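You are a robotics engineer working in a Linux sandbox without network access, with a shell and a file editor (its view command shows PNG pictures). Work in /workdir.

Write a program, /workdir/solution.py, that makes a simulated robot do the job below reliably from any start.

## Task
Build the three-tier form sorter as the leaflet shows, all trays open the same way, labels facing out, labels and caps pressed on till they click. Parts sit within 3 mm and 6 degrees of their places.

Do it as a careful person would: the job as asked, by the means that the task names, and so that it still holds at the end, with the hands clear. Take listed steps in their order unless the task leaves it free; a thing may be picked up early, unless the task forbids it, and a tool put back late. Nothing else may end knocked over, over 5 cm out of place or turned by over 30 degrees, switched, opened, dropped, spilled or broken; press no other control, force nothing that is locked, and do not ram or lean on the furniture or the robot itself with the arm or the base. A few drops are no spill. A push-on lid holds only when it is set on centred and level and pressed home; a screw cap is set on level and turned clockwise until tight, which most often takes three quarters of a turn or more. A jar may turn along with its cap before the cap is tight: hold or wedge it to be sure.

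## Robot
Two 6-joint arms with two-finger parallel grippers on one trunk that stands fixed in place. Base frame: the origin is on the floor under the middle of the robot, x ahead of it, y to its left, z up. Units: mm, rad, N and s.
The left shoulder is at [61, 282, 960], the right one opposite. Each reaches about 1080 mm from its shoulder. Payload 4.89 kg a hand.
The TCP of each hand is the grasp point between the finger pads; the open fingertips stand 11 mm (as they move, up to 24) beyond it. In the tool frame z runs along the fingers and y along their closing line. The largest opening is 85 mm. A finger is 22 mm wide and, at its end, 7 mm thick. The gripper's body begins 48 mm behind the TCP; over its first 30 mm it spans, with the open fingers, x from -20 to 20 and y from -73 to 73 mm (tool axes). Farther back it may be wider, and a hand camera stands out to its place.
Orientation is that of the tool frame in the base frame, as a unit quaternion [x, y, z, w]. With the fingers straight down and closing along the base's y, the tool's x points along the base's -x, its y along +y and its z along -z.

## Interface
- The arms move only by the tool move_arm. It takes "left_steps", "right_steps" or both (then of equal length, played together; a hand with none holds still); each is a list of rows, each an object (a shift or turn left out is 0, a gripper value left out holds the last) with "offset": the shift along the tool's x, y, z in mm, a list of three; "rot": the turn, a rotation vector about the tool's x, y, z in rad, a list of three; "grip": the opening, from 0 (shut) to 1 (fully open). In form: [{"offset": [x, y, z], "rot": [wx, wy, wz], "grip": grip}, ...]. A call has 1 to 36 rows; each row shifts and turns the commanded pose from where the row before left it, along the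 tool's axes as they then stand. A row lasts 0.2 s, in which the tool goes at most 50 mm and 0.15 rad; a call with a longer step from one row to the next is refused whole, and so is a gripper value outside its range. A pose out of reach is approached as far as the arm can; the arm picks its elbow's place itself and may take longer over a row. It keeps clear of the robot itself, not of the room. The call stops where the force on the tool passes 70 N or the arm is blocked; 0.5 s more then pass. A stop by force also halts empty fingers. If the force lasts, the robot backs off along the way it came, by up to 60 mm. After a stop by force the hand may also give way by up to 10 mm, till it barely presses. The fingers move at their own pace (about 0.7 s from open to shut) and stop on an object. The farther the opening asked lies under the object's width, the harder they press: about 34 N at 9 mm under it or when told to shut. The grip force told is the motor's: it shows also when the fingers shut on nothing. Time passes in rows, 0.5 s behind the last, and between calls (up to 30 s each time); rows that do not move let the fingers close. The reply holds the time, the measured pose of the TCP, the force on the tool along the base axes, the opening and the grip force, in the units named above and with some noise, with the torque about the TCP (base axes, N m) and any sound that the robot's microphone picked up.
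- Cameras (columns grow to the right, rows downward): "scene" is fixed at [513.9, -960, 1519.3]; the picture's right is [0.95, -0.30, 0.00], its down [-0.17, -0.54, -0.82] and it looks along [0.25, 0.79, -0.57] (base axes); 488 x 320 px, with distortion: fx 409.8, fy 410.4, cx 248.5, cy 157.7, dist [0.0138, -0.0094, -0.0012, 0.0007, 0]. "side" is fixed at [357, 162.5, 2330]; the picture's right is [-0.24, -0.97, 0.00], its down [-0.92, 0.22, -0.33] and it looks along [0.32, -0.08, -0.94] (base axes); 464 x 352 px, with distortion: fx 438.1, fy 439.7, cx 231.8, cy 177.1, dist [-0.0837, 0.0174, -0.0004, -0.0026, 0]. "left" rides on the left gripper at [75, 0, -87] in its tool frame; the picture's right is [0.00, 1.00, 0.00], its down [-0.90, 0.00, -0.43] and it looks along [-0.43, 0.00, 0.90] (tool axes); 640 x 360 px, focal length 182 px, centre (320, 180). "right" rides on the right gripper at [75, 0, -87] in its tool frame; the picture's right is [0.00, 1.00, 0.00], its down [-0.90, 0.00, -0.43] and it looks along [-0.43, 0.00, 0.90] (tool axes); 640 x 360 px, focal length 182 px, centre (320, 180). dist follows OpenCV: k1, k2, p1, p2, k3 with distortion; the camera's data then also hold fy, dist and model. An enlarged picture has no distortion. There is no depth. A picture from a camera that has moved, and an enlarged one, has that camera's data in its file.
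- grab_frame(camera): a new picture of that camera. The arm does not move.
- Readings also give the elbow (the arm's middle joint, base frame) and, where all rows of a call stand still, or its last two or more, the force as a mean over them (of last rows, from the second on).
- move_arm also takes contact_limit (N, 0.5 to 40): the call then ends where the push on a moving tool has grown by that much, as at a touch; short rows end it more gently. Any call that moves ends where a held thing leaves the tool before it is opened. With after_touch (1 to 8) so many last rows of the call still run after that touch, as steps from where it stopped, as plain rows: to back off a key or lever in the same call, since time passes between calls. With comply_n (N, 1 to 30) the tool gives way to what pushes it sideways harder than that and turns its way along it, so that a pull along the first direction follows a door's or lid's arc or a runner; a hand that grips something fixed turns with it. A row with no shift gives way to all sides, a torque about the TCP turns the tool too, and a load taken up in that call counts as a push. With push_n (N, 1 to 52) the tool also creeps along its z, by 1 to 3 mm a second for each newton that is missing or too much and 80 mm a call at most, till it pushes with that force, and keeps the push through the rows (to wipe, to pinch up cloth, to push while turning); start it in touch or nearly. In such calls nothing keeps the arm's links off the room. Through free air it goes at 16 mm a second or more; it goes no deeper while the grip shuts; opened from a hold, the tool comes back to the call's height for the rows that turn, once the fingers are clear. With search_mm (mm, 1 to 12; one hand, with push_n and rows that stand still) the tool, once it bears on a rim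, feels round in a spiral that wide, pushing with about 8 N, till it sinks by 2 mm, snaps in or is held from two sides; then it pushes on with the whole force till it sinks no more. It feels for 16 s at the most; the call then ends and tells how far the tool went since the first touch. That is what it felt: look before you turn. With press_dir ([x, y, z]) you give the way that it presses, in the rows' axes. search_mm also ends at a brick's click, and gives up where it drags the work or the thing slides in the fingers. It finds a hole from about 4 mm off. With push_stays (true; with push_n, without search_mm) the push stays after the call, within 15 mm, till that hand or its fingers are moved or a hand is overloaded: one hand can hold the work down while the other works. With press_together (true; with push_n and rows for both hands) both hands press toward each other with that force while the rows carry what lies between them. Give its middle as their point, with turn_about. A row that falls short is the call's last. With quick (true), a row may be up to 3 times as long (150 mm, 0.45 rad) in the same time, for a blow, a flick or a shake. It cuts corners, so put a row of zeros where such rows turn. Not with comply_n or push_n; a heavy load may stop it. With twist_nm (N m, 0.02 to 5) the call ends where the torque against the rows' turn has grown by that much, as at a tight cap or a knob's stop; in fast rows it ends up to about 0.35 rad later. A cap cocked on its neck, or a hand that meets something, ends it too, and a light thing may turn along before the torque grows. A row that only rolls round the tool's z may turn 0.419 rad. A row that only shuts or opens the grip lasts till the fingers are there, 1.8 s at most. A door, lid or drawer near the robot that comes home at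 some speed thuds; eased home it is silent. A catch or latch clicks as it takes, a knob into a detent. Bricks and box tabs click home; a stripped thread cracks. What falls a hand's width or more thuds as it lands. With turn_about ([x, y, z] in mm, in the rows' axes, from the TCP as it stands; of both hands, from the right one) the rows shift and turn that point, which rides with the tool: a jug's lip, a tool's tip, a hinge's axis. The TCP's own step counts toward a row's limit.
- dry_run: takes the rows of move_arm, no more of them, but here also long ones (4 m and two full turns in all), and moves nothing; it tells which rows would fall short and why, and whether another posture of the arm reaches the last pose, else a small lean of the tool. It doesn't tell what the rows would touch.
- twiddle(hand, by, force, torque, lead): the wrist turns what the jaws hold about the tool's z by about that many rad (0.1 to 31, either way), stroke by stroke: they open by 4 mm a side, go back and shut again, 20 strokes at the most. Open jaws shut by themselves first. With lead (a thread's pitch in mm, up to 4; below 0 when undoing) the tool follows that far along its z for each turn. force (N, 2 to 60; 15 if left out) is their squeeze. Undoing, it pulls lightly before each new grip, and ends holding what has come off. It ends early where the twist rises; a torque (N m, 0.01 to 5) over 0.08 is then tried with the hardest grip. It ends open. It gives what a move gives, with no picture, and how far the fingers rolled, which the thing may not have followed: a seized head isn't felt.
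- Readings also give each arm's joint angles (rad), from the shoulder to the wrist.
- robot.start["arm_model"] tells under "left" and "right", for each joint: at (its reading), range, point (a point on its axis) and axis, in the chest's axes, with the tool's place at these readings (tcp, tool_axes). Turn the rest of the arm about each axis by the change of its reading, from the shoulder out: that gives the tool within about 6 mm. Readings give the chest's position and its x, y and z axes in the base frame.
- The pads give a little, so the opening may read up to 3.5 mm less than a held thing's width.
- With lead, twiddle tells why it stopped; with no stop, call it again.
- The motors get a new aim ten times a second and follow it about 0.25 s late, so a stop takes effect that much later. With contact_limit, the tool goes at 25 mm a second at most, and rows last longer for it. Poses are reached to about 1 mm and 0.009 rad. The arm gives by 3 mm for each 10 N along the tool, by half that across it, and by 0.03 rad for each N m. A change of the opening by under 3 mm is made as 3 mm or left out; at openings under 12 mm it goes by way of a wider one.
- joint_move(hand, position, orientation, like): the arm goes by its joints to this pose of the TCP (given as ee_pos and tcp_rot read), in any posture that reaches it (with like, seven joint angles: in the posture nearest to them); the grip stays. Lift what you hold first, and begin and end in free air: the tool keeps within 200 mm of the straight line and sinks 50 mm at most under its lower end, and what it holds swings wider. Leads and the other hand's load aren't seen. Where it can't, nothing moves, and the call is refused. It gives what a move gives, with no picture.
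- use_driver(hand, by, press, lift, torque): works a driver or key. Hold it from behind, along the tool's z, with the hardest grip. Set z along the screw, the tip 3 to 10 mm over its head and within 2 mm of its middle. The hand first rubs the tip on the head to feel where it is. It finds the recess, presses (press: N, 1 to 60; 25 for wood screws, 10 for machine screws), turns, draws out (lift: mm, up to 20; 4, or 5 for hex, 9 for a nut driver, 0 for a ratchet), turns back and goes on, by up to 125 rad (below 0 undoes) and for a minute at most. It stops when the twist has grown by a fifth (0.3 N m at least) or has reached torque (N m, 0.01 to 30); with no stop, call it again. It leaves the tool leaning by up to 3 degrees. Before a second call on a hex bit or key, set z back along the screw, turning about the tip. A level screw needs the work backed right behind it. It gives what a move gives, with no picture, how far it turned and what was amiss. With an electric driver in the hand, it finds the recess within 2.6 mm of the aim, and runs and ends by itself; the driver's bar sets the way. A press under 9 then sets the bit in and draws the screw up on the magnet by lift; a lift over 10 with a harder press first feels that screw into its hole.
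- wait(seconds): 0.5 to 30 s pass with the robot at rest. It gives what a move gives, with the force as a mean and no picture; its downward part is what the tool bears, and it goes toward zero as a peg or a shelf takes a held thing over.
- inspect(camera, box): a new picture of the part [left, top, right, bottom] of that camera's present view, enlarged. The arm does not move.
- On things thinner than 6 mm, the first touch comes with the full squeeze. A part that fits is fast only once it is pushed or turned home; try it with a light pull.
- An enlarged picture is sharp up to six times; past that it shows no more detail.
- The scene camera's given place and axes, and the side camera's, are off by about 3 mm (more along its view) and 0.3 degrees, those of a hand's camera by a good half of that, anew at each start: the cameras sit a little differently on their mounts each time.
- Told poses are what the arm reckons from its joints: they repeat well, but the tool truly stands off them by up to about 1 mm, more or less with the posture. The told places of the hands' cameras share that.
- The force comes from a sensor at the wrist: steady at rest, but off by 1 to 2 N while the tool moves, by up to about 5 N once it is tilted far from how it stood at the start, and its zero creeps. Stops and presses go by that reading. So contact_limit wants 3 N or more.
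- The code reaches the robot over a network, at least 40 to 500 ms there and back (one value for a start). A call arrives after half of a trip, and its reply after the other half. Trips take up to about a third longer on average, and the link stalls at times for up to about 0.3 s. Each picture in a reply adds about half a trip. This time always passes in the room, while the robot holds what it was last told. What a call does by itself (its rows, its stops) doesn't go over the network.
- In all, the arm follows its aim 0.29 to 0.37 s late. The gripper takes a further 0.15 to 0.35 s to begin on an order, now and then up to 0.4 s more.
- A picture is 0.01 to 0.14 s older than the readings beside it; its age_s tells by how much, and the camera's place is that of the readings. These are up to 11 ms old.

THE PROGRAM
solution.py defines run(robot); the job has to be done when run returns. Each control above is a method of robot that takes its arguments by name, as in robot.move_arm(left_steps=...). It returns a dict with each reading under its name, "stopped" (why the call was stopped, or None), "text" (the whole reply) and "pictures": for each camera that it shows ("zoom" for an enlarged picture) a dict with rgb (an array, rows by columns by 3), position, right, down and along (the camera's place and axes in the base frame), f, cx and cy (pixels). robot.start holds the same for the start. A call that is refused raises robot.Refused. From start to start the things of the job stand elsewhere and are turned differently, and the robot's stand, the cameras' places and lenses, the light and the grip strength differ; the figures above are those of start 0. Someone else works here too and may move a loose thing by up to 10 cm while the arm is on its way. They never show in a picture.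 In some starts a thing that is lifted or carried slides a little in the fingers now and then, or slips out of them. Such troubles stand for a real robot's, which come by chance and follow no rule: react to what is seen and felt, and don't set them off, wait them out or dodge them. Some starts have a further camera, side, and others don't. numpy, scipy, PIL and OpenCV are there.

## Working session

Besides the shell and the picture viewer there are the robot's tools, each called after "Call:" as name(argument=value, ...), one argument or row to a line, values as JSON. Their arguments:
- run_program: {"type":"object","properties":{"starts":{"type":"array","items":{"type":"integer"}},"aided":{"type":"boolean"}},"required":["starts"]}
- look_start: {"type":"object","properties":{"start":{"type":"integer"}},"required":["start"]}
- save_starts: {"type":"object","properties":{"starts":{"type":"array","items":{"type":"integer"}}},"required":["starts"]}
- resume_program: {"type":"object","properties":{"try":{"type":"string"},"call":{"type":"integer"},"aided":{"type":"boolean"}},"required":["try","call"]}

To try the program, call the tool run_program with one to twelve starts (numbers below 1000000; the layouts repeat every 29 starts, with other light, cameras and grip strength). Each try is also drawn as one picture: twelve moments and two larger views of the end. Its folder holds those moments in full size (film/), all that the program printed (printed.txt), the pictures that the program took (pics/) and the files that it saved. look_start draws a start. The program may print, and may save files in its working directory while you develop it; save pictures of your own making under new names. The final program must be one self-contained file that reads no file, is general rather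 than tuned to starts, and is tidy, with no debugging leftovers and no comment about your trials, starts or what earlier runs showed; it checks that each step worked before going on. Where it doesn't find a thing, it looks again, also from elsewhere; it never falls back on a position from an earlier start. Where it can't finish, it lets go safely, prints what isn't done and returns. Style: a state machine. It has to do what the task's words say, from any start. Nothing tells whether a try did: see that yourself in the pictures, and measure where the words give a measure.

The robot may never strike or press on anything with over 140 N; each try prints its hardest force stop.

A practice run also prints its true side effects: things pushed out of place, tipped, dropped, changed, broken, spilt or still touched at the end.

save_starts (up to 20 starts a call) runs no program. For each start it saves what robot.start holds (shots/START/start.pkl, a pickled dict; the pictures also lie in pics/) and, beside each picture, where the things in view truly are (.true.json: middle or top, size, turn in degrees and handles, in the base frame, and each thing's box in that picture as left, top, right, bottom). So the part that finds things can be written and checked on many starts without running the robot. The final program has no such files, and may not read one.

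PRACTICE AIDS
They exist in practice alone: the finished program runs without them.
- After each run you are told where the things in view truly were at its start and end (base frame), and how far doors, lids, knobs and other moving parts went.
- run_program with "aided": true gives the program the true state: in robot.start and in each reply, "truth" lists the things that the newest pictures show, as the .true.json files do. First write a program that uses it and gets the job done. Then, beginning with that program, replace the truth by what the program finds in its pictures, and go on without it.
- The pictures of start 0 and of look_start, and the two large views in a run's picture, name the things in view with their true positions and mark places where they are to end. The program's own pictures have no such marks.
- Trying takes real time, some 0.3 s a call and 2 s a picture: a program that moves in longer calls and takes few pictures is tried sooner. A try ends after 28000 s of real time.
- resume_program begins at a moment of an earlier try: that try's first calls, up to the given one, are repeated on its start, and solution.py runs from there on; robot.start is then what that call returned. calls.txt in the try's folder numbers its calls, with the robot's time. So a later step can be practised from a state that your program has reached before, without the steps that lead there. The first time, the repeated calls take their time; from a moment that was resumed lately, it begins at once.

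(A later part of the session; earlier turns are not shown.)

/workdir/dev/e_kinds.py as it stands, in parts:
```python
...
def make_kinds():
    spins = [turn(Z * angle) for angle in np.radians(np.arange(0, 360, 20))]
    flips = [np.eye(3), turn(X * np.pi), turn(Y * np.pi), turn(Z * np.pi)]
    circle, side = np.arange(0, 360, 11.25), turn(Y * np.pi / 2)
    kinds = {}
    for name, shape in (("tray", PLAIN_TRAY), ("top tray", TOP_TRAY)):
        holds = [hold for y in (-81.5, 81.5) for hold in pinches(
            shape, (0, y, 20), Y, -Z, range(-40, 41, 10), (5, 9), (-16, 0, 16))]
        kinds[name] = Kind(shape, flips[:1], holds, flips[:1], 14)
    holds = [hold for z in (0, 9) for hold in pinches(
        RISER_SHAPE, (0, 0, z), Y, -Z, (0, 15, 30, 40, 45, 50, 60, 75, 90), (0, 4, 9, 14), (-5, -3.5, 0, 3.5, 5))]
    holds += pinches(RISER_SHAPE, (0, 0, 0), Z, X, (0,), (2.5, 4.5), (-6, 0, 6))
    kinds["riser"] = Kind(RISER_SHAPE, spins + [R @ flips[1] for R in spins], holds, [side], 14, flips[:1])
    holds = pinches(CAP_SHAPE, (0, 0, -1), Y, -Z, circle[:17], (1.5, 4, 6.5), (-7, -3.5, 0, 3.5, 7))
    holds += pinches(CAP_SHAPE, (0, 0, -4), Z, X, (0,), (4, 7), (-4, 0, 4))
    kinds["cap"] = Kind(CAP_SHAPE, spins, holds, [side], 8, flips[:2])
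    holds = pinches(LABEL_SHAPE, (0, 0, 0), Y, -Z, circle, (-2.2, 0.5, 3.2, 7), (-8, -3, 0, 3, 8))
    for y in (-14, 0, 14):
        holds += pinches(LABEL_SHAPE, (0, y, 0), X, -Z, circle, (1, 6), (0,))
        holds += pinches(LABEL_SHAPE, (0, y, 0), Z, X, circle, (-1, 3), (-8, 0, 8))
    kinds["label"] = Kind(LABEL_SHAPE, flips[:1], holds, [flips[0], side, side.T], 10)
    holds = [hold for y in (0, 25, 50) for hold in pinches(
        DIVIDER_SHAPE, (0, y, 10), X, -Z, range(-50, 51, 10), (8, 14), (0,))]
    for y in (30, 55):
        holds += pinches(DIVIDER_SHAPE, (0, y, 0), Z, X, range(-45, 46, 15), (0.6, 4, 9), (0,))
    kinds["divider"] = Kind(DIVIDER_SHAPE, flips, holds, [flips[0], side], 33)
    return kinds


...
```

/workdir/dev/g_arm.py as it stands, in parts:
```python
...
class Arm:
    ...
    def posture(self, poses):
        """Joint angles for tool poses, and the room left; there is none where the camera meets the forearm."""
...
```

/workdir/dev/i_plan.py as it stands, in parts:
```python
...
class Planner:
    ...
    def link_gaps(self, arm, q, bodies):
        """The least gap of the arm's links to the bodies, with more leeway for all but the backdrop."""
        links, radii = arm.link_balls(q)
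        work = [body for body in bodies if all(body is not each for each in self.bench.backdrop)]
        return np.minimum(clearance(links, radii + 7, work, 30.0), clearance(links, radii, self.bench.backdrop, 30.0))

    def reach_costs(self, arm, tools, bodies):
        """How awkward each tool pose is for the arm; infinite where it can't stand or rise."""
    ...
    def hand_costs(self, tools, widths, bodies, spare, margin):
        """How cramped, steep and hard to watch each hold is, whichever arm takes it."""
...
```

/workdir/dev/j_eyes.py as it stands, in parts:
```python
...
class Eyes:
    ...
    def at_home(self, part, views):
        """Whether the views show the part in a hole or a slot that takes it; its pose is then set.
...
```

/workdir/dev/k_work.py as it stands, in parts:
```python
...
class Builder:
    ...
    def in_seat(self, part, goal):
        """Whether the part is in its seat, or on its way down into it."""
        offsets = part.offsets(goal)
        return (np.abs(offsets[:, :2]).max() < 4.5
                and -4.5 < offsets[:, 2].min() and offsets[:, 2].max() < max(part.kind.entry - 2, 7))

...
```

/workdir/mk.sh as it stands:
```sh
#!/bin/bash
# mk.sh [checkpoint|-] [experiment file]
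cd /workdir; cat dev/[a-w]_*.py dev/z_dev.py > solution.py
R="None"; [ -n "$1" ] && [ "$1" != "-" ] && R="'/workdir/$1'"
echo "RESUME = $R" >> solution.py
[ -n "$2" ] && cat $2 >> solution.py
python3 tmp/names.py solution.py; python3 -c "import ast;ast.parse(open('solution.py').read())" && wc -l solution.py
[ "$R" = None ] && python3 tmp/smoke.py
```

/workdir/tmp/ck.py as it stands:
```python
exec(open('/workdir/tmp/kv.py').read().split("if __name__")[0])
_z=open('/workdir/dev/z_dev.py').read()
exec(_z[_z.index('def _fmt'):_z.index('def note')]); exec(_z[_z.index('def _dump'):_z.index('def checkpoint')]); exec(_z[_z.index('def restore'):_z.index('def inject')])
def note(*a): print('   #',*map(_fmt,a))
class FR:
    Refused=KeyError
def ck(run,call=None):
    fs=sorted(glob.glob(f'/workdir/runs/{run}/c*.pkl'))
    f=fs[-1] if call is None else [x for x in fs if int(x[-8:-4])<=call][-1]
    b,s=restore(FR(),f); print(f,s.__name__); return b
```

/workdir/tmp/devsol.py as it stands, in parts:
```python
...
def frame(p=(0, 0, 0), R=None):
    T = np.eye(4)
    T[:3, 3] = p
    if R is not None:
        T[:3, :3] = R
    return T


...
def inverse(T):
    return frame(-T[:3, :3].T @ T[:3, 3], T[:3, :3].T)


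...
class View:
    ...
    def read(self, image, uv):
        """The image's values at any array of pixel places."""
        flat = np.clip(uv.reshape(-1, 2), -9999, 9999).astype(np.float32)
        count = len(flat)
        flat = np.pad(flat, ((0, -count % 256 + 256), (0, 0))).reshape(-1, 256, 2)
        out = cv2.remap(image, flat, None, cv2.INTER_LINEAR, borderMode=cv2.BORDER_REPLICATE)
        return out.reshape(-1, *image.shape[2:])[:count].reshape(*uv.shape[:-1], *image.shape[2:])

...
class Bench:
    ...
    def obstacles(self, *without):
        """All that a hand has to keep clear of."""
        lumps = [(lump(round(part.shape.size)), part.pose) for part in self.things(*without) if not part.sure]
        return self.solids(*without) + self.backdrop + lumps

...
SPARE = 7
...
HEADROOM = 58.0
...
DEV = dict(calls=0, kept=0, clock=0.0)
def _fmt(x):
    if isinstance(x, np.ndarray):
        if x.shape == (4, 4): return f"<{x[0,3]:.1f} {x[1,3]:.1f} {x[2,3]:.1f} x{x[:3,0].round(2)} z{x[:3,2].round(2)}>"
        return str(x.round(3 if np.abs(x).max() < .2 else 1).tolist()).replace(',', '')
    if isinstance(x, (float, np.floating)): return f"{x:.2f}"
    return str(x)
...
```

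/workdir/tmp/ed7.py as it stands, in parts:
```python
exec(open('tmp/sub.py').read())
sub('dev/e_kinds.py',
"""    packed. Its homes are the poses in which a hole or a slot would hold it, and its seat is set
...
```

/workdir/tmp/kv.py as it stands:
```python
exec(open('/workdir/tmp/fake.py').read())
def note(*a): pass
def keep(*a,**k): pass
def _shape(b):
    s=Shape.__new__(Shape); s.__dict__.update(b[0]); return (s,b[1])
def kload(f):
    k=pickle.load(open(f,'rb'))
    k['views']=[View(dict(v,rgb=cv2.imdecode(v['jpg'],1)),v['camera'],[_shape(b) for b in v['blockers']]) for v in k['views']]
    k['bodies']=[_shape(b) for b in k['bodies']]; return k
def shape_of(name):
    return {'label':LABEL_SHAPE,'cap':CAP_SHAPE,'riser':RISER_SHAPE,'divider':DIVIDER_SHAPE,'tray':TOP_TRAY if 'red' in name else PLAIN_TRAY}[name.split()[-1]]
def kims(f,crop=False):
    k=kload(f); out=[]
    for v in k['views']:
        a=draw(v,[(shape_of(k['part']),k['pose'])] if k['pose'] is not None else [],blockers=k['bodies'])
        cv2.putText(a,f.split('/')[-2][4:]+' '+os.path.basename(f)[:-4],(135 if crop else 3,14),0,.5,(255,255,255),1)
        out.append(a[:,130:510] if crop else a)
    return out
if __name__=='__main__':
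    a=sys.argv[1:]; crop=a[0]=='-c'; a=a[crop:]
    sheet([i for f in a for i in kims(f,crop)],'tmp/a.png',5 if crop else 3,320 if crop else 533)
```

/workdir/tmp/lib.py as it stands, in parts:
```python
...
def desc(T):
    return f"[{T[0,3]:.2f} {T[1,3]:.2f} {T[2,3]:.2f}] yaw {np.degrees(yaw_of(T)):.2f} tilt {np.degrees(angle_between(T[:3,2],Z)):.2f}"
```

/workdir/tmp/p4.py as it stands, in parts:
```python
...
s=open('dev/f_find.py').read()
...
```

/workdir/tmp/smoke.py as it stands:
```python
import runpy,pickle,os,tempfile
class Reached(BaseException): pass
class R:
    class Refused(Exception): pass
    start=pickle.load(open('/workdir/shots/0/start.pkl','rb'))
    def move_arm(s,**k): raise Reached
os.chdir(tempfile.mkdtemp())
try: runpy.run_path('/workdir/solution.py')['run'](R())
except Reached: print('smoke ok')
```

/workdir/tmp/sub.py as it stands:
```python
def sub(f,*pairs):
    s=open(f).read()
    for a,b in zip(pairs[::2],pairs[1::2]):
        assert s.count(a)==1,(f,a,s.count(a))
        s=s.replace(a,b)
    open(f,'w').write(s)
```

```bash
cd /workdir && cat dev/g_arm.py && cat > tmp/t64.py <<'E'
exec(open('tmp/ck.py').read())
R='039_start144'
b=ck(R,662); B=b.bench; p=B.divider; goal=p.homes['seat']
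for c in (669,):
    k=kload(f'runs/{R}/k{c:04d}_'+('search' if os.path.exists(f'runs/{R}/k{c:04d}_search.pkl') else 'examine')+'.pkl'); print(c,b.eyes.at_home(p,k['views']),desc(p.pose),b.in_seat(p,goal))
print('tower',desc(B.trays[0].pose),'goal',desc(goal))
print('local', _fmt(inverse(goal)@p.pose))
P=b.planner; kind=p.kind
for pose in (p.pose, goal):
    bodies=B.obstacles(p)
    tools=((pose@kind.turns)[:,None]@kind.holds).reshape(-1,4,4)
    hand=P.hand_costs(tools,np.tile(np.rint(kind.widths),len(kind.turns)),bodies,SPARE,1.2)
    able=np.isfinite(hand); print('hand ok',able.sum(),len(able))
    for arm in b.arms:
        q,room=arm.posture(tools[able]); r2=arm.posture(frame(Z*HEADROOM)@tools[able])[1]
        rc=P.reach_costs(arm,tools[able],bodies)
        print(arm.hand,(room>0.04).sum(),(np.minimum(room,r2)>0.04).sum(),np.isfinite(rc).sum())
        ok=np.minimum(room,r2)>0.04
        if ok.any():
            print(np.round(P.link_gaps(arm,q[ok],bodies),1))
            for t,c in zip(tools[able][ok],rc[ok]):
                if np.isfinite(c): print(_fmt(inverse(pose)@t),c)
E
python3 tmp/t64.py
```

```text
# ---------------------------------------------------------------- the arms

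ROW_SHIFT, ROW_TURN = 45.0, 0.14


def paced(leg, tail):
    """Poses along a leg, one for each row, so that the tool starts and stops gently."""
    gaps = [gap_between(a, b) for a, b in zip(leg, leg[1:])]
    lengths = np.cumsum([0] + [max(d / ROW_SHIFT, a / ROW_TURN, 1e-9) for d, a in gaps])
    for count in itertools.count(1):
        k = np.arange(count)
        steps = np.minimum(0.97, 0.35 * np.minimum(k + 1, count - k))
        if steps.sum() >= lengths[-1]:
            break
    marks = np.cumsum(steps) * lengths[-1] / steps.sum()
    if tail and lengths[-1] - np.append(0, marks)[-2] > 0.13:
        marks = np.insert(marks, -1, marks[-1] - 0.06)
    places = np.interp(marks, lengths, np.arange(len(leg)))
    return [blend(leg[i], leg[i + 1], place - i)
            for place, i in zip(places, np.minimum(places.astype(int), len(leg) - 2))]


class Arm:
    """One arm with its gripper and camera, and what it holds."""

    def __init__(self, robot, hand):
        self.robot, self.hand = robot, hand
        self.kinematics = Kinematics(robot.start, hand)
        self.load = self.hold = self.grasp = self.plumb = None
        self.clicked = False
        self.gains = np.ones(3)
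        self._read(robot.start)
        self.mount = inverse(self.pose) @ told_camera(robot.start["pictures"][hand])
        self.trim = np.eye(4)

    def _read(self, reply):
        self.pose = frame(reply[self.hand + "_ee_pos"],
                          Rotation.from_quat(reply[self.hand + "_tcp_rot"]).as_matrix())
        self.opening = reply[self.hand + "_gripper_width"]
        self.force = np.array(reply[self.hand + "_wrist_force"], float)
        heard = str(reply.get("heard", ""))
        self.clicked |= "snap" in heard or "click" in heard
        if self.load is not None:
            self.load.pose = self.pose @ inverse(self.hold)

    def _run(self, rows, **options):
        """Plays the rows; tells why they stopped, if they did."""
        for first in range(0, len(rows), 36):
            reply = self.robot.move_arm(**{self.hand + "_steps": rows[first:first + 36]}, **options)
            self._read(reply)
            if reply["stopped"]:
                return reply["stopped"]
        return None

    def _rows(self, legs, tail):
        poses = [self.pose] + [pose for leg in legs for pose in paced(leg, tail and leg is legs[-1])]
        steps = [inverse(a) @ b for a, b in zip(poses, poses[1:])]
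        return [{"offset": step[:3, 3].tolist(), "rot": rotvec(step[:3, :3]).tolist()} for step in steps]

    def travel(self, legs, opening=None):
        """Follows a route through free air, setting the fingers on its last leg."""
        rows = self._rows(legs, True)
        if opening is not None:
            rows[-min(len(rows), 6)]["grip"] = opening / 85
        stopped, goal = self._run(rows), legs[-1][-1]
        if not stopped and gap_between(self.pose, goal)[0] > 2:
            stopped = self._run(self._rows([[self.pose, goal]], True))
        distance, angle = gap_between(self.pose, goal)
        if stopped or distance > 6 or angle > 0.06:
            raise Setback(f"the {self.hand} arm fell short: {stopped}")

    def go(self, pose):
        self.travel([[self.pose, pose]])

    def feel(self, pose, limit):
        """Goes slowly to the pose; tells whether something was touched on the way."""
        stopped = self._run(self._rows([[self.pose, pose]], False), contact_limit=limit)
        if stopped and "left the tool" in stopped:
            raise Setback(f"the {self.hand} arm fell short: {stopped}")
        return bool(stopped)

    def grip(self, opening):
        self._run([{"grip": min(opening / 85, 1.0)}])

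    def take(self, part, hold):
        """Notes the load, the tool's pose in its frame, and which way was down as it was gripped."""
        self.load, self.hold, self.grasp, self.plumb = part, hold, hold, self.downward()

    def downward(self):
        """The way down between the finger pads, in the tool frame."""
        return unit(-self.pose[2, :3] * (1, 0, 1))

    def reachable(self, poses):
        """The first of the poses that the arm can take, else the one that it comes nearest to."""
        return poses[np.minimum(self.kinematics.solve(np.array(poses))[1], 0.03).argmax()]

    def rise(self, by):
        """Goes straight up, as far as the arm reaches."""
        self.go(self.reachable([shifted(self.pose, Z * height) for height in np.linspace(by, 1, 8)]))

    def push(self, force, rows, slide=(0, 0, 0), **options):
        """Pushes straight down with this force for so many rows, sliding so far meanwhile."""
        row = {"offset": (np.array(slide) @ self.pose[:3, :3] / rows).tolist()}
        return self._run([row] * rows, push_n=force, press_dir=(-self.pose[2, :3]).tolist(), **options)

    def camera(self, poses):
        return poses @ self.mount @ self.trim

    def glimpse(self, poses, points):
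        """Where points lie in the camera's whole picture, for tool poses (n, 4, 4)."""
        picture, camera = self.robot.start["pictures"][self.hand], self.camera(poses)
        v = (np.reshape(points, (-1, 3)) - camera[..., None, :3, 3]) @ camera[..., :3, :3]
        return (picture["cx"], picture["cy"]) + picture["f"] * v[..., :2] / np.maximum(v[..., 2:], 1.0)

    def picture(self, point=None, radius=0.0):
        """The whole picture, or the enlarged part of it that shows a ball round the point."""
        if point is None:
            picture = self.robot.grab_frame(camera=self.hand)["pictures"][self.hand]
        else:
            size = np.array(self.robot.start["pictures"][self.hand]["rgb"].shape[1::-1], float)
            axes = self.camera(self.pose)[:3, :3].T
            uv = self.glimpse(self.pose, point + radius * np.vstack([axes, -axes]))
            half = size * np.clip((np.ptp(uv, axis=0) / size).max(), 1 / 6, 1) / 2
            middle = np.clip((uv.min(0) + uv.max(0)) / 2, half, size - half)
            box = np.append(middle - half, middle + half).tolist()
            picture = self.robot.inspect(camera=self.hand, box=box)["pictures"]["zoom"]
        self.pose = told_camera(picture) @ inverse(self.mount)
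        return dict(picture, rgb=np.asarray(picture["rgb"])[..., :3] * self.gains)

    def calibrate(self):
        """Finds how the camera truly sits and its colour cast, by how it sees the open fingers."""
        views = [View(self.picture(apply(self.pose, (0, y, 5)), 14), self.mount) for y in (-45, 45)]
        fingers, spread = finger_lines(self.opening), [4.5] * 3 + [0.004] * 3
        found = max((fit(fingers, frame(self.mount[:3, :3] @ offset), views, spread, about=self.mount[:3, 3])
                     for offset in itertools.product((0, -4, 4), (0, -4, 4), (0, -6, 6))),
                    key=lambda each: each.share)
        if found.share < 0.7:
            raise Setback(f"the {self.hand} camera does not show its fingers")
        self.trim = inverse(self.mount) @ inverse(found.pose) @ self.mount
        plate = np.array([(11, y, z) for y in (44.5, 46, 47.5) for z in range(-8, 5)], float)
        grey = np.exp(np.median([view.read(view.tone, view.project(apply(found.pose, plate * (1, side, 1))))
                                 for view, side in zip(views, (-1, 1))], (0, 1))) - 14
        self.gains = self.gains * np.clip(grey.mean() / grey, 0.75, 1.33)
        note("gains", self.hand, (100 * self.gains).round(), found.share)

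    def hand_balls(self):
        """Balls in the tool frame that fill the hand and its load."""
        balls = hand_balls(round(min(self.opening, 85)))
        if self.load is None:
            return balls
        points = self.load.shape.points
        points = apply(inverse(self.hold), points[::1 + len(points) // 70])
        return np.vstack([balls, np.column_stack([points, np.zeros(len(points))])])

    def posture(self, poses):
        """Joint angles for tool poses, and the room left; there is none where the camera meets the forearm."""
        q, room = self.kinematics.solve(poses)
        _, at = self.kinematics.links(q)
        camera = placed(poses, np.array([CAMERA_BALL[:3]]))[:, 0] - at["end"]
        along = unit(at["elbow"] - at["end"])
        off = camera - along * np.maximum((camera * along).sum(1, keepdims=True), 0)
        return q, np.minimum(room, (np.linalg.norm(off, axis=1) - CAMERA_BALL[3] - 52) / 100)

    def link_balls(self, q):
        """Middles (n, m, 3) and radii of balls that fill the arm for joint angles (n, 6)."""
        _, at = self.kinematics.links(q)
        lateral, n, e, z = self.kinematics.lateral, at["n"], at["e"], at["z"]
        outward = n * self.kinematics.side
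        rods = [(self.kinematics.base + lateral[1] * n, at["elbow"] + lateral[1] * n, 65, 6),
                (at["elbow"] + 10 * outward, at["elbow"] + lateral[1] * n, 70, 3),
                (at["elbow"] + lateral[3] * n, at["end"] + lateral[3] * n, 55, 9),
                (at["end"] + 8 * outward, at["bend"], 55, 4),
                (at["bend"] - 20 * e, at["centre"], 55, 3),
                (at["centre"] - 20 * z, at["centre"] + 150 * z, 53, 4)]
        middles = [a + share * (b - a) for a, b, _, count in rods for share in np.linspace(0, 1, count)]
        return np.stack(middles, 1), np.repeat([rod[2] for rod in rods], [rod[3] for rod in rods])
/workdir/runs/039_start144/c0662.pkl examine
   # at home divider [-0.0 0.0 15.7] 0.00 0
   # at home divider [-1.3 -0.3 17.2] 0.94 426
669 True [952.73 49.48 933.23] yaw 4.28 tilt 11.53 False
tower [884.18 44.60 740.00] yaw 4.25 tilt 0.00 goal [953.99 49.79 916.00] yaw 4.25 tilt 0.00
local <-1.3 -0.2 17.2 x[1. 0. 0.] z[-0.   -0.2   0.98]>
hand ok 239 816
left 4 0 0
right 0 0 0
hand ok 238 816
left 31 14 14
[ 7.7  7.7  9.8  9.8 17.2 17.2 25.  25.  19.7 19.7  7.7  7.7  9.3  9.3]
<0.0 12.6 20.5 x[-0.    0.64 -0.77] z[ 0.   -0.77 -0.64]> 0.8549758706137738
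<0.0 12.6 20.5 x[ 0.   -0.64  0.77] z[ 0.   -0.77 -0.64]> 0.8549758706137738
<0.0 37.6 20.5 x[-0.    0.64 -0.77] z[ 0.   -0.77 -0.64]> 0.5842907764059428
<0.0 37.6 20.5 x[ 0.   -0.64  0.77] z[ 0.   -0.77 -0.64]> 0.5842907764059428
<0.0 62.6 20.5 x[-0.    0.64 -0.77] z[ 0.   -0.77 -0.64]> 0.33455591863210504
<0.0 62.6 20.5 x[ 0.   -0.64  0.77] z[ 0.   -0.77 -0.64]> 0.33455591863210504
<-0.0 60.5 22.6 x[ 0.    0.77 -0.64] z[ 0.   -0.64 -0.77]> 0.727694617098693
<-0.0 60.5 22.6 x[ 0.   -0.77  0.64] z[ 0.   -0.64 -0.77]> 0.727694617098693
<0.0 56.7 18.0 x[ 0.    0.77 -0.64] z[ 0.   -0.64 -0.77]> 0.7847789869402451
<0.0 56.7 18.0 x[ 0.   -0.77  0.64] z[ 0.   -0.64 -0.77]> 0.7847789869402451
<0.0 12.6 20.5 x[-0.   -0.64  0.77] z[-0.   -0.77 -0.64]> 0.8549758706137738
<0.0 12.6 20.5 x[-0.    0.64 -0.77] z[-0.   -0.77 -0.64]> 0.8549758706137738
<0.0 -12.4 20.5 x[-0.   -0.64  0.77] z[-0.   -0.77 -0.64]> 1.4711822421079148
<0.0 -12.4 20.5 x[-0.    0.64 -0.77] z[-0.   -0.77 -0.64]> 1.4711822421079148
right 0 0 0
```

```bash
cd /workdir && head -30 tmp/kv.py && python3 - <<'E'
exec(open('tmp/sub.py').read())
sub('dev/e_kinds.py',"DIVIDER_SHAPE, (0, y, 10), X, -Z, range(-50, 51, 10)","DIVIDER_SHAPE, (0, y, 10), X, -Z, range(-70, 71, 10)")
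E
./mk.sh - ; python3 tmp/t64.py; cp old/final_035.py solution.py
```

```text
exec(open('/workdir/tmp/fake.py').read())
def note(*a): pass
def keep(*a,**k): pass
def _shape(b):
    s=Shape.__new__(Shape); s.__dict__.update(b[0]); return (s,b[1])
def kload(f):
    k=pickle.load(open(f,'rb'))
    k['views']=[View(dict(v,rgb=cv2.imdecode(v['jpg'],1)),v['camera'],[_shape(b) for b in v['blockers']]) for v in k['views']]
    k['bodies']=[_shape(b) for b in k['bodies']]; return k
def shape_of(name):
    return {'label':LABEL_SHAPE,'cap':CAP_SHAPE,'riser':RISER_SHAPE,'divider':DIVIDER_SHAPE,'tray':TOP_TRAY if 'red' in name else PLAIN_TRAY}[name.split()[-1]]
def kims(f,crop=False):
    k=kload(f); out=[]
    for v in k['views']:
        a=draw(v,[(shape_of(k['part']),k['pose'])] if k['pose'] is not None else [],blockers=k['bodies'])
        cv2.putText(a,f.split('/')[-2][4:]+' '+os.path.basename(f)[:-4],(135 if crop else 3,14),0,.5,(255,255,255),1)
        out.append(a[:,130:510] if crop else a)
    return out
if __name__=='__main__':
    a=sys.argv[1:]; crop=a[0]=='-c'; a=a[crop:]
    sheet([i for f in a for i in kims(f,crop)],'tmp/a.png',5 if crop else 3,320 if crop else 533)
UNDEFINED run experiment
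2831 solution.py
smoke ok
/workdir/runs/039_start144/c0662.pkl examine
   # at home divider [-0.0 0.0 15.7] 0.00 0
   # at home divider [-1.3 -0.3 17.2] 0.94 426
669 True [952.73 49.48 933.23] yaw 4.28 tilt 11.53 False
tower [884.18 44.60 740.00] yaw 4.25 tilt 0.00 goal [953.99 49.79 916.00] yaw 4.25 tilt 0.00
local <-1.3 -0.2 17.2 x[1. 0. 0.] z[-0.   -0.2   0.98]>
hand ok 243 832
left 8 4 4
[30. 30. 30. 30.]
<-0.0 65.4 15.6 x[-0.    0.34 -0.94] z[ 0.   -0.94 -0.34]> 0.3090212042777917
<-0.0 65.4 15.6 x[ 0.   -0.34  0.94] z[ 0.   -0.94 -0.34]> 0.3090212042777917
<-0.0 64.2 18.2 x[-0.    0.5  -0.87] z[ 0.   -0.87 -0.5 ]> 0.2607756912361852
<-0.0 64.2 18.2 x[ 0.   -0.5   0.87] z[ 0.   -0.87 -0.5 ]> 0.2607756912361852
right 0 0 0
hand ok 238 832
left 31 14 14
[ 7.7  7.7  9.8  9.8 17.2 17.2 25.  25.  19.7 19.7  7.7  7.7  9.3  9.3]
<0.0 12.6 20.5 x[-0.    0.64 -0.77] z[ 0.   -0.77 -0.64]> 0.8549758706137738
<0.0 12.6 20.5 x[ 0.   -0.64  0.77] z[ 0.   -0.77 -0.64]> 0.8549758706137738
<0.0 37.6 20.5 x[-0.    0.64 -0.77] z[ 0.   -0.77 -0.64]> 0.5842907764059428
<0.0 37.6 20.5 x[ 0.   -0.64  0.77] z[ 0.   -0.77 -0.64]> 0.5842907764059428
<0.0 62.6 20.5 x[-0.    0.64 -0.77] z[ 0.   -0.77 -0.64]> 0.33455591863210504
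<0.0 62.6 20.5 x[ 0.   -0.64  0.77] z[ 0.   -0.77 -0.64]> 0.33455591863210504
<-0.0 60.5 22.6 x[ 0.    0.77 -0.64] z[ 0.   -0.64 -0.77]> 0.727694617098693
<-0.0 60.5 22.6 x[ 0.   -0.77  0.64] z[ 0.   -0.64 -0.77]> 0.727694617098693
<0.0 56.7 18.0 x[ 0.    0.77 -0.64] z[ 0.   -0.64 -0.77]> 0.7847789869402451
<0.0 56.7 18.0 x[ 0.   -0.77  0.64] z[ 0.   -0.64 -0.77]> 0.7847789869402451
<0.0 12.6 20.5 x[-0.   -0.64  0.77] z[-0.   -0.77 -0.64]> 0.8549758706137738
<0.0 12.6 20.5 x[-0.    0.64 -0.77] z[-0.   -0.77 -0.64]> 0.8549758706137738
<0.0 -12.4 20.5 x[-0.   -0.64  0.77] z[-0.   -0.77 -0.64]> 1.4711822421079148
<0.0 -12.4 20.5 x[-0.    0.64 -0.77] z[-0.   -0.77 -0.64]> 1.4711822421079148
right 0 0 0
```

```bash
cd /workdir && ls runs/039_start144/c06[3-7]*.pkl && sed -n 1,94p dev/z_dev.py && ./mk.sh runs/039_start144/c0662.pkl; cat dev/e10.py; cat tmp/lg.sh
```

```text
runs/039_start144/c0633.pkl
runs/039_start144/c0640.pkl
runs/039_start144/c0644.pkl
runs/039_start144/c0647.pkl
runs/039_start144/c0651.pkl
runs/039_start144/c0652.pkl
runs/039_start144/c0658.pkl
runs/039_start144/c0662.pkl
runs/039_start144/c0669.pkl


# ---- development only
import pickle, os, json, time
np.set_printoptions(precision=2, suppress=True, linewidth=200)
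DEV = dict(calls=0, kept=0, clock=0.0)
def _fmt(x):
    if isinstance(x, np.ndarray):
        if x.shape == (4, 4): return f"<{x[0,3]:.1f} {x[1,3]:.1f} {x[2,3]:.1f} x{x[:3,0].round(2)} z{x[:3,2].round(2)}>"
        return str(x.round(3 if np.abs(x).max() < .2 else 1).tolist()).replace(',', '')
    if isinstance(x, (float, np.floating)): return f"{x:.2f}"
    return str(x)
def note(*a):
    open('log.txt', 'a').write(f"{DEV['calls']:4d} " + ' '.join(map(_fmt, a)) + '\n')
def _slim(v):
    return dict(jpg=cv2.imencode('.png', np.clip(np.exp(v.tone) - 14, 0, 255).round().astype(np.uint8))[1] if not hasattr(v, 'raw') else cv2.imencode('.png', v.raw)[1], f=v.f, cx=v.cx + .5, cy=v.cy + .5, camera=v.camera, blockers=[_body(b) for b in v.blockers])
def _body(b): return (dict(b[0].__dict__), b[1])
def keep(tag, **kw):
    kw['views'] = [_slim(v) for v in kw['views']]; kw['bodies'] = [_body(b) for b in kw['bodies']]
    pickle.dump(kw, open(f"k{DEV['calls']:04d}_{tag}.pkl", 'wb'))
_vi = View.__init__
def _vinit(s, picture, *a):
    s.raw = np.ascontiguousarray(np.asarray(picture['rgb'])[..., :3]).round().clip(0, 255).astype(np.uint8); _vi(s, picture, *a)
View.__init__ = _vinit
class Counted:
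    def __init__(s, r): s._r = r; s.start = r.start; s.Refused = r.Refused
    def __getattr__(s, n):
        f = getattr(s._r, n)
        def g(**kw):
            DEV['calls'] += 1
            r = f(**kw); DEV['clock'] = r.get('clock', DEV['clock']); DEV['last'] = r
            extra = {k: v for k, v in r.items() if v and k not in ('text', 'pictures', 'truth', 'clock') and not k.startswith(('left', 'right', 'chest', 'stopped in', 'stops so'))}
            if 'changed by as much' in str(extra.get('stopped')): del extra['stopped']
            if extra and n == 'move_arm': note('   reply', extra)
            return r
        return g
def _dump(o, b):
    if isinstance(o, Part): return ('P', b.bench.parts.index(o))
    if isinstance(o, Arm): return ('A', b.arms.index(o))
    if isinstance(o, Step): return ('S', o.name)
    if isinstance(o, Shape): return ('H', dict(o.__dict__))
    if isinstance(o, Move): return ('M', [_dump(x, b) for x in o])
    if type(o) is dict and o and type(next(iter(o.values()))) is tuple: return ('D', {k: _dump(v, b) for k, v in o.items()})
    if type(o) is list: return ('L', [_dump(x, b) for x in o])
    if type(o) is tuple: return ('T', [_dump(x, b) for x in o])
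    return ('V', o)
def _load(t, b):
    k, o = t
    if k == 'H': s = Shape.__new__(Shape); s.__dict__.update(o); return s
    if k == 'D': return {a: _load(v, b) for a, v in o.items()}
    if k in 'LTM': o = [_load(x, b) for x in o]
    return dict(P=lambda: b.bench.parts[o], A=lambda: b.arms[o], S=lambda: next(s for s in b.bench.steps if s.name == o), M=lambda: Move(*o), T=lambda: tuple(o)).get(k, lambda: o)()
SKIP = ('setbacks', 'bench', 'arms', 'planner', 'eyes', 'robot', 'kinematics', 'kind', 'shape', 'steps', 'parts')
def _objs(b): return [b, b.bench, b.eyes, *b.arms, *b.bench.parts]
def checkpoint(b, state):
    note('==', state.__name__, f"t={DEV['clock']:.0f} cpu={time.process_time():.0f}")
    start = dict(b.arms[0].robot.start)
    start['pictures'] = {k: dict(p, rgb=np.zeros(p['rgb'].shape[:2] + (0,))) for k, p in start['pictures'].items()}
    objs = [{k: _dump(v, b) for k, v in o.__dict__.items() if k not in SKIP} for o in _objs(b)]
    pickle.dump(dict(state=state.__name__, start=start, objs=objs), open(f"c{DEV['calls']:04d}.pkl", 'wb'))
    if DEV.get('until') and DEV['until'](b, state): raise SystemExit
def restore(robot, path):
    c = pickle.load(open(path, 'rb')); robot.start = c['start']; b = Builder(robot)
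    for o, d in zip(_objs(b), c['objs']): o.__dict__.update({k: _load(v, b) for k, v in d.items()})
    if len(getattr(b.bench, 'ground', ())) == 3: b.bench.racks = dict(zip((-1, 1), b.bench.__dict__.pop('ground')[1:]))
    return b, getattr(b, c['state'])
def inject(b, chances, seed=0):
    """Test hook: the program's own hand lets go in mid-carry."""
    rng = np.random.default_rng(seed + int(abs(b.arms[0].pose[0, 3]) * 10)); travel = Arm.travel; left = dict(chances)
    def t(s, legs, opening=None):
        k = s.load.name.split()[-1] if s.load is not None else None
        rows = s._rows(legs, True)
        if k in left and len(rows) > 7 and left[k][1] > 0 and rng.random() < left[k][0]:
            left[k] = (left[k][0], left[k][1] - 1); n = rng.integers(0, len(rows)); rows[n]['grip'] = min((s.opening + (30 if k == 'tray' else 14)) / 85, 1)
            s._run(rows[:n + 3]); s.robot.wait(seconds=1); note('INJECTED', s.load.name, s.load.pose[:3, 3])
            if k == 'tray': part, s.load = s.load, None; s.rise(50); s.load, s.hold = part, inverse(part.pose) @ s.pose
            raise Setback('injected drop')
        return travel(s, legs, opening)
    Arm.travel = t
def run(robot):
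    robot = Counted(robot)
    if RESUME:
        DEV['calls'] = int(RESUME[-8:-4]); b, state = restore(robot, RESUME)
    else:
        b = Builder(robot); state = b.survey
    try:
        if 'experiment' in globals(): state = experiment(b, state)
        b.run(state)
    except SystemExit: pass
    if 'truth' in robot._r.start:
        seen = {}
        for cam in ('scene', 'left', 'right'):
            for t in robot.grab_frame(camera=cam).get('truth', []): seen[t['name'], tuple(t['centre'])] = t
        json.dump(list(seen.values()), open('end.json', 'w'))
UNDEFINED run experiment
2831 solution.py
def experiment(b, state):
    DEV['until'] = lambda b, s: s.__name__ == 'tick' or DEV['calls'] > 640
    b.count['drags'] = 0
    return b.choose
#!/bin/bash
# lg.sh run from to
awk -v a=$2 -v b=$3 '$1>=a && $1<=b' /workdir/runs/$1/log.txt | grep -v "force on the tool changed by" | sed -e 's/ cpu=[0-9]*//' -e 's/; the commanded pose.*//' -e 's/  */ /g' | cut -c1-${4:-190}
```

```bash
cd /workdir && tmp/lg.sh 039_start144 600 672 170; cat > dev/e11.py <<'E'
def experiment(b, state):
    start = DEV['calls']
    DEV['until'] = lambda b, s: s.__name__ == 'tick' or DEV['calls'] > start + 160
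    for part in b.bench.parts: part.__dict__.setdefault('missed', False)
    return state
E
./mk.sh runs/039_start144/c0662.pkl dev/e11.py
```

```text
 600 refit riser [0.4 -0.5 0.3] [-0.0 -0.0 0.0] 0.76 33 1.00
 601 refit riser [0.2 1.0 -0.3] [-0.0 0.0 -0.0] 0.88 91 1.00
 601 == choose t=1863
 601 plan red tray 1.00 0.21 1.21 0.84
 601 move red tray right 1.00 3.00 True <860.1 -263.2 783.3 x[-0.98 -0.07 -0.17] z[ 0.17 0.01 -0.98]> <884.7 44.7 892.0 x[1. 0.07 0. ] z[0. 0. 1.]>
 601 == fetch t=1863
 604 refit red tray [0.3 1.3 0.6] [0.006 0.001 0.004] 0.76 470 1.00
 607 gripped False [0.2 -0.3 -0.0] [-0.003 0.001 0.001] 3.60 [-1.9 -0.6 0.9]
 608 == carry t=1878
 610 in hand red tray [0.034 0.069 0.083] [0.001 0.002 0.002] 0.81 0.81 304
 610 == line_up t=1883
 614 refit green tray [-0.4 -0.3 0.6] [0.001 -0.001 -0.001] 0.85 339 1.00
 614 in hand red tray [0.175 0.104 0.2] [0.001 0.001 0.001] 0.83 0.83 304
 616 == insert t=1891
 617 over [0.2 -0.2 16.4] [0.001 -0.001 0.001] [-0.7 0.2 -1.9]
 618 down True [0.1 -0.4 -1.2] [0.003 0.001 0.002] [-0.7 0.3 -0.8]
 620 == check t=1896
 621 refit red tray [0.3 -0.2 0.1] [0.0 -0.001 0.0] 0.85 501 1.00
 621 == tick t=1896
 621 == choose t=1896
 621 plan divider 0.89 6.51 inf 0.79
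 621 move divider right 0.89 4.00 False <938.8 -375.3 794.5 x[-1. -0.08 -0. ] z[ 0. -0. -1.]> <817.6 -134.9 768.0 x[-0.06 1. 0. ] z[0. 0. 1.]>
 621 == fetch t=1896
 623 refit divider [0.2 0.5 0.0] [-0.0 -0.0 -0.001] 0.99 132 1.00
 626 gripped False [-0.2 0.3 -0.3] [0.002 -0.002 0.003] 3.90 [-0.6 -0.2 0.7]
 627 == carry t=1910
 629 in hand divider [0.1 -0.0 -0.4] [0.003 -0.007 0.001] 0.94 0.94 88
 629 == set_down t=1914
 631 laid True [-0.0 -0.1 0.3] [-0.001 -0.003 0.001] [-0.7 0.8 1.8]
 633 == choose t=1921
 633 plan divider 2.07 1.37 3.44 0.70
 633 move divider left 2.07 4.00 True <780.1 -137.3 788.5 x[0.64 0.04 0.77] z[ 0.76 0.05 -0.64]> <954.2 49.2 916.0 x[1. 0.07 0. ] z[0. 0. 1.]>
 633 == fetch t=1921
 636 refit divider [0.162 0.119 0.017] [0.0 -0.0 0.002] 0.99 90 1.00
 639 gripped False [-0.1 -0.5 -0.2] [0.003 0.005 0.001] 3.90 [1.6 -1.4 -0.9]
 640 == carry t=1937
 644 in hand divider [0.2 0.2 -0.2] [0.007 -0.008 0.003] 0.86 0.86 94
 644 == line_up t=1954
 647 refit red tray [-0.7 -0.5 0.8] [-0.002 0.001 0.003] 0.74 829 1.00
 647 in hand divider [0.109 -0.089 0.149] [-0.0 0.005 -0.001] 0.77 0.77 68
 647 == insert t=1955
 648 over [-0.6 0.5 36.7] [-0.004 -0.004 0.002] [1.2 1.5 -2.3]
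 649 down True [-0.4 0.7 29.7] [-0.001 -0.004 0.004] [-0.2 0.6 -1.2]
 651 == check t=1961
 652 refit divider [0.2 -0.1 0.8] [-0.001 -0.019 0.006] 0.95 125 1.00
 652 == press t=1961
 655 touch left True [-0.2 -0.0 16.5] [0.8 0.1 -1.3]
 656 pushed 15 [-0.1 0.1 16.1] [0.8 -0.1 14.8] False None
 658 SETBACK the divider does not go home 
 658 == recover t=1971
 662 refit red tray [0.5 0.8 -0.3] [-0.0 -0.0 0.001] 0.79 667 1.00
 662 shoved [0.5 1.5 -0.1] 0.85 0.87 449
 662 shoved [1.7 -0.4 -0.0] 0.87 0.86 699
 662 == choose t=1978
 662 == examine t=1978
 669 at home divider [0.0 0.0 0.0] 0.00 0
 669 at home divider [4.9 3.5 1.9] 0.26 386
 669 unrecognised divider [953.7 48.9 917.5] 1.09
 669 sighting cap 1 [969.0 -43.1 766.6]
 669 == choose t=1992
 669 == search t=1992
2836 solution.py
```

Call:
resume_program(
  try="039_start144",
  call=662,
)

```text
start 144: the program ran to its end; ended at 2071 s after 44 calls; force stops 1, the hardest at 70 N; side effects: none; picture: runs/040_start144/film.png
truly, at the start (base frame, mm): blue form tray middle [883.0, 47.0, 758.0], turned -86.0 degrees; riser middle [721.0, 422.0, 784.0], turned -86.0 degrees; riser middle [770.0, -338.0, 784.0], turned -85.0 degrees; riser middle [767.0, 425.0, 784.0], turned -86.0 degrees; riser middle [951.0, 438.0, 784.0], turned -86.0 degrees; green form tray middle [846.0, 280.0, 766.0], turned -86.0 degrees; riser middle [816.0, -334.0, 784.0], turned -85.0 degrees; riser middle [813.0, 428.0, 784.0], turned -86.0 degrees; riser middle [1000.0, -319.0, 784.0], turned -85.0 degrees; riser middle [862.0, -331.0, 784.0], turned -85.0 degrees; red form tray middle [873.0, -179.0, 766.0], turned -85.0 degrees; divider middle [889.0, -379.0, 768.0], turned 5.0 degrees; blue label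 clip middle [922.0, 486.0, 758.0], turned 4.0 degrees; green label clip middle [834.0, 524.0, 750.0], turned -174.0 degrees; red label clip middle [752.0, 512.0, 752.0], turned 115.0 degrees; corner cap middle [1066.0, 398.0, 749.0], turned 15.0 degrees
truly, at the end (base frame, mm): blue form tray middle [884.0, 46.0, 758.0], turned -86.0 degrees; riser middle [967.0, 142.0, 872.0], turned 54.0 degrees; riser middle [788.0, 129.0, 872.0], turned 155.0 degrees; riser middle [801.0, -53.0, 872.0], turned -91.0 degrees; riser middle [967.0, 143.0, 796.0], turned 174.0 degrees; green form tray middle [884.0, 45.0, 834.0], turned -86.0 degrees; riser middle [801.0, -52.0, 796.0], turned -106.0 degrees; riser middle [788.0, 130.0, 796.0], turned -126.0 degrees; riser middle [980.0, -39.0, 796.0], turned -84.0 degrees; riser middle [980.0, -40.0, 872.0], turned -146.0 degrees; red form tray middle [883.0, 45.0, 910.0], turned -86.0 degrees; divider middle [953.0, 49.0, 916.0], turned -86.0 degrees; blue label clip middle [770.0, 38.0, 766.0], turned -86.0 degrees; green label clip middle [769.0, 37.0, 842.0], turned -86.0 degrees; red label clip middle [752.0, 513.0, 752.0], turned 115.0 degrees; corner cap middle [1066.0, 398.0, 749.0], turned 15.0 degrees
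```

```bash
cd /workdir && tmp/lg.sh 040_start144 600 800 200; tail -45 runs/040_start144/calls.txt | cut -c1-170
```

```text
 662 == examine t=0
 669 at home divider [-0.0 0.0 15.7] 0.00 0
 669 at home divider [-1.1 -0.3 17.0] 0.95 426
 669 == choose t=1991
 669 plan divider 1.69 6.91 inf 0.68
 669 move divider left 1.69 4.00 False <948.5 108.5 963.7 x[ 0.05 -0.66 0.75] z[ 0.06 -0.75 -0.66]> <763.3 337.6 768.0 x[-0.55 0.83 0. ] z[0. 0. 1.]>
 669 == fetch t=1991
 671 refit divider [0.174 -0.148 0.011] [0.0 0.0 -0.001] 0.94 99 1.00
 674 gripped False [0.0 -0.8 0.3] [-0.005 -0.0 -0.001] 3.90 [0.9 0.5 -1.5]
 675 == carry t=2004
 678 in hand divider [-0.056 0.023 -0.122] [0.003 -0.003 0.005] 0.98 0.98 114
 678 == set_down t=2021
 680 laid True [-0.3 0.2 0.4] [0.0 -0.004 0.004] [2.6 -2.8 -0.1]
 682 == choose t=2028
 682 plan divider 1.52 1.34 2.86 0.70
 682 move divider left 1.52 4.00 True <732.0 316.7 788.5 x[0.53 0.36 0.77] z[ 0.64 0.42 -0.64]> <954.0 49.8 916.0 x[1. 0.07 0. ] z[0. 0. 1.]>
 682 == fetch t=2028
 684 refit divider [-0.4 0.4 0.0] [-0.0 -0.0 0.002] 0.99 87 1.00
 687 gripped False [0.4 -0.2 -0.1] [0.008 -0.001 -0.0] 3.90 [1.7 -2.0 -0.5]
 688 == carry t=2036
 691 in hand divider [0.2 -0.1 0.3] [0.008 0.011 0.004] 0.95 0.95 94
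 691 == line_up t=2052
 694 refit red tray [-0.7 -1.1 0.8] [-0.002 0.001 -0.001] 0.73 839 1.00
 694 in hand divider [0.3 -0.0 0.3] [0.009 0.01 0.007] 0.91 0.91 94
 694 == insert t=2053
 695 over [-0.8 -0.2 36.1] [0.004 -0.001 0.003] [0.1 1.3 -1.7]
 696 down True [0.6 0.2 -0.3] [-0.009 0.006 -0.007] [1.0 1.7 -0.9]
 698 == check t=2060
 699 refit divider [-0.1 -0.1 0.8] [-0.003 -0.001 -0.002] 0.95 122 1.00
 699 == press t=2060
 702 touch left True [0.0 -0.5 -0.1] [1.0 0.1 0.5]
 703 pushed 15 [0.0 -0.5 -0.4] [0.3 0.0 14.6] False None
 705 == check t=2071
 706 refit divider [-0.3 -0.3 0.6] [0.0 0.01 -0.003] 0.98 97 1.00
 706 == tick t=2071
662 1977.8 s grab_frame
663 1981.0 s move_arm
664 1984.0 s move_arm
665 1984.1 s inspect
666 1988.2 s move_arm
667 1988.3 s inspect
668 1990.9 s move_arm
669 1991.0 s inspect
670 1997.2 s move_arm
671 1997.3 s grab_frame
672 1998.8 s move_arm
673 2000.4 s move_arm
674 2002.0 s move_arm
675 2003.5 s move_arm
676 2013.5 s move_arm
677 2021.0 s move_arm
678 2021.1 s grab_frame
679 2024.2 s move_arm
680 2025.4 s move_arm
681 2026.7 s move_arm
682 2028.3 s move_arm
683 2029.9 s move_arm
684 2030.0 s grab_frame
685 2031.4 s move_arm
686 2033.0 s move_arm
687 2034.6 s move_arm
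688 2036.1 s move_arm
689 2045.2 s move_arm
690 2051.6 s move_arm
691 2051.7 s grab_frame
692 2053.0 s move_arm
693 2053.1 s grab_frame
694 2053.2 s inspect
695 2054.6 s move_arm
696 2057.2 s move_arm
697 2058.5 s move_arm
698 2060.1 s move_arm
699 2060.2 s grab_frame
700 2063.2 s move_arm
701 2064.2 s move_arm
702 2066.5 s move_arm
703 2068.2 s move_arm
704 2069.8 s move_arm
705 2070.9 s move_arm
706 2071.0 s grab_frame
```

```bash
cd /workdir && tmp/lg.sh 039_start144 425 500 220; ls runs/039_start144/c04[4-6]*.pkl; ls runs/039_start144/k04[4-7]*
```

```text
 425 refit green tray [-0.4 0.7 0.3] [0.002 -0.001 -0.008] 0.85 378 1.00
 425 in hand riser [0.4 0.5 0.2] [-0.002 -0.005 -0.001] 0.54 0.54 56
 425 == insert t=1264
 426 over [-0.3 0.9 17.3] [0.0 -0.003 0.003] [-2.3 -0.3 1.0]
 427 down True [0.2 0.3 -0.1] [0.002 -0.006 0.001] [-2.4 -0.2 2.1]
 429 == check t=1271
 430 refit riser [0.2 -0.2 1.7] [-0.022 0.015 0.001] 0.76 54 1.00
 430 == tick t=1271
 430 == choose t=1271
 430 plan riser inf 0.06 inf 1.23
 430 plan riser inf 0.06 inf 1.23
 430 fishing riser
 430 == drag t=1271
 430 drag left <1013.8 193.1 778.1 x[0.87 0.5 0. ] z[ 0.24 -0.42 -0.88]> [-0.4 0.9 0.0]
 438 == choose t=1322
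 438 == examine t=1322
 444 at home riser [0.0 0.0 0.0] 0.00 0
 444 at home riser [0.0 0.0 0.0] 0.00 0
 444 recognised riser <1015.8 190.0 747.0 x[-0. -0. -1.] z[ 0.92 0.38 -0. ]> 2.41 0.24 False False
 444 sighting cap 2 [1012.0 292.5 748.7]
 444 sighting cap 1 [959.5 153.4 762.8]
 444 == choose t=1328
 444 plan riser inf 0.06 inf 1.23
 444 plan riser inf 0.06 inf 1.23
 444 fishing riser
 444 == drag t=1328
 444 drag left <1012.6 195.5 778.1 x[0.87 0.5 0. ] z[ 0.24 -0.42 -0.88]> [-0.4 0.9 0.0]
 449 == choose t=1368
 449 == examine t=1368
 455 at home riser [0.0 0.0 0.0] 0.00 0
 455 at home riser [0.0 0.0 0.0] 0.00 0
 455 recognised riser <1015.4 192.2 747.0 x[-0. -0. -1.] z[ 0.9 0.43 -0. ]> 2.40 0.25 False False
 455 sighting cap 1 [959.1 153.6 764.0]
 455 == choose t=1374
 455 plan riser inf 0.06 inf 1.23
 455 plan riser inf 0.06 inf 1.23
 455 fishing riser
 455 == drag t=1374
 455 drag left <1012.3 197.7 778.1 x[0.87 0.5 0. ] z[ 0.24 -0.42 -0.88]> [-0.4 0.9 0.0]
 459 reply {'stopped': 'stopped in row 5 (left hand): the force on the tool passed its limit at 70 N (the readings are from after the stop)
 460 == choose t=1413
 460 == examine t=1413
 466 at home riser [0.0 0.0 0.0] 0.00 0
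 466 at home riser [0.0 0.0 0.0] 0.00 0
 466 recognised riser <1017.6 190.9 747.0 x[ 0. 0. -1.] z[0.86 0.52 0. ]> 2.20 0.15 False False
 466 sighting cap 1 [958.5 152.4 761.1]
 466 == choose t=1419
 466 plan riser 6.86 7.82 inf 3.68
 466 fishing riser 6.86
 466 move front left riser on the green tray left 6.86 14.00 False <1008.5 195.2 770.0 x[0.86 0.52 0. ] z[ 0.18 -0.29 -0.94]> <763.3 337.6 755.0 x[-0. -0. -1.] z[-1. -0.06 0. ]>
 466 == fetch t=1419
 468 refit riser [0.6 -2.3 0.0] [-0.0 0.001 -0.021] 0.72 129 1.00
 471 gripped False [-0.2 0.3 -0.4] [0.001 0.0 0.006] 13.30 [0.3 -0.1 -1.7]
 472 == carry t=1452
 473 reply {'stopped': 'stopped in row 6 (left hand): the held thing left the tool
 473 SETBACK the left arm fell short: stopped in row 6 (left hand): the held thing left the tool
 473 == recover t=1454
 479 refit green tray [0.9 0.1 -0.4] [-0.0 -0.0 0.004] 0.79 764 1.00
 479 refit red tray [0.0 -0.2 -0.1] [-0.0 -0.0 -0.001] 0.81 1034 1.00
 479 shoved [0.6 1.5 -0.1] 0.83 0.86 469
 479 shoved [1.7 -1.0 -0.0] 0.86 0.83 528
 479 == choose t=1465
 479 == search t=1465
 485 at home riser [-3.4 2.9 0.3] 0.35 19
 485 at home riser [0.0 0.0 0.0] 0.00 0
 485 by edges 2.53 [1029.1 176.3 748.4] 0.96 [1014.7 293.7 773.6] 0.86 [941.2 158.1 762.7]
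 491 at home riser [0.0 0.0 0.0] 0.00 0
 491 at home riser [0.0 0.0 0.0] 0.00 0
 491 recognised riser <1031.6 172.9 747.0 x[ 0. 0. -1.] z[0.49 0.87 0. ]> 2.01 0.59 True False
 491 sighting cap 1 [959.4 152.2 763.6]
 491 sighting cap 1 [984.0 141.1 756.6]
 491 sighting cap 1 [1002.2 108.1 764.8]
 491 == choose t=1490
 491 plan riser inf 0.06 inf 1.23
 491 plan riser inf 0.06 inf 1.23
 491 fishing riser
 491 == drag t=1490
 491 drag left <1026.7 181.5 776.9 x[-0.87 -0.5 0. ] z[ 0.3 -0.52 -0.8 ]> [-0.7 0.7 0.0]
 496 == choose t=1532
 496 == examine t=1532
runs/039_start144/c0444.pkl
runs/039_start144/c0449.pkl
runs/039_start144/c0455.pkl
runs/039_start144/c0460.pkl
runs/039_start144/c0466.pkl
runs/039_start144/k0444_examine.pkl
runs/039_start144/k0455_examine.pkl
runs/039_start144/k0466_examine.pkl
runs/039_start144/k0468_refit.pkl
runs/039_start144/k0479_refit.pkl
```

```bash
cd /workdir && python3 tmp/kv.py runs/039_start144/k0455_examine.pkl runs/039_start144/k0466_examine.pkl; sed -n '432,461p' runs/039_start144/calls.txt | tr '\n' ';'; grep -h "^ 459" runs/039_start144/log.txt | cut -c1-700; grep -c "== drag" runs/03[0-9]_*/log.txt | grep -v ":0"
```

```text
432 1308.9 s move_arm;433 1313.7 s move_arm;434 1314.7 s move_arm;435 1315.6 s move_arm;436 1317.9 s move_arm;437 1320.6 s move_arm;438 1322.2 s move_arm;439 1323.8 s move_arm;440 1323.9 s inspect;441 1326.3 s move_arm;442 1326.5 s inspect;443 1328.1 s move_arm;444 1328.2 s inspect;445 1360.6 s move_arm;446 1361.6 s move_arm;447 1363.8 s move_arm;448 1366.6 s move_arm;449 1368.1 s move_arm;450 1369.8 s move_arm;451 1369.9 s inspect;452 1372.3 s move_arm;453 1372.4 s inspect;454 1374.1 s move_arm;455 1374.2 s inspect;456 1406.6 s move_arm;457 1407.5 s move_arm;458 1409.8 s move_arm;459 1411.2 s move_arm;460 1412.8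 s move_arm;461 1414.6 s move_arm; 459    reply {'stopped': 'stopped in row 5 (left hand): the force on the tool passed its limit at 70 N (the readings are from after the stop); the commanded pose is now the measured one'}
runs/031_start61/log.txt:23
runs/031_start62/log.txt:1
runs/031_start69/log.txt:2
runs/031_start72/log.txt:1
runs/031_start74/log.txt:16
runs/036_start93/log.txt:1
runs/039_start144/log.txt:16
```

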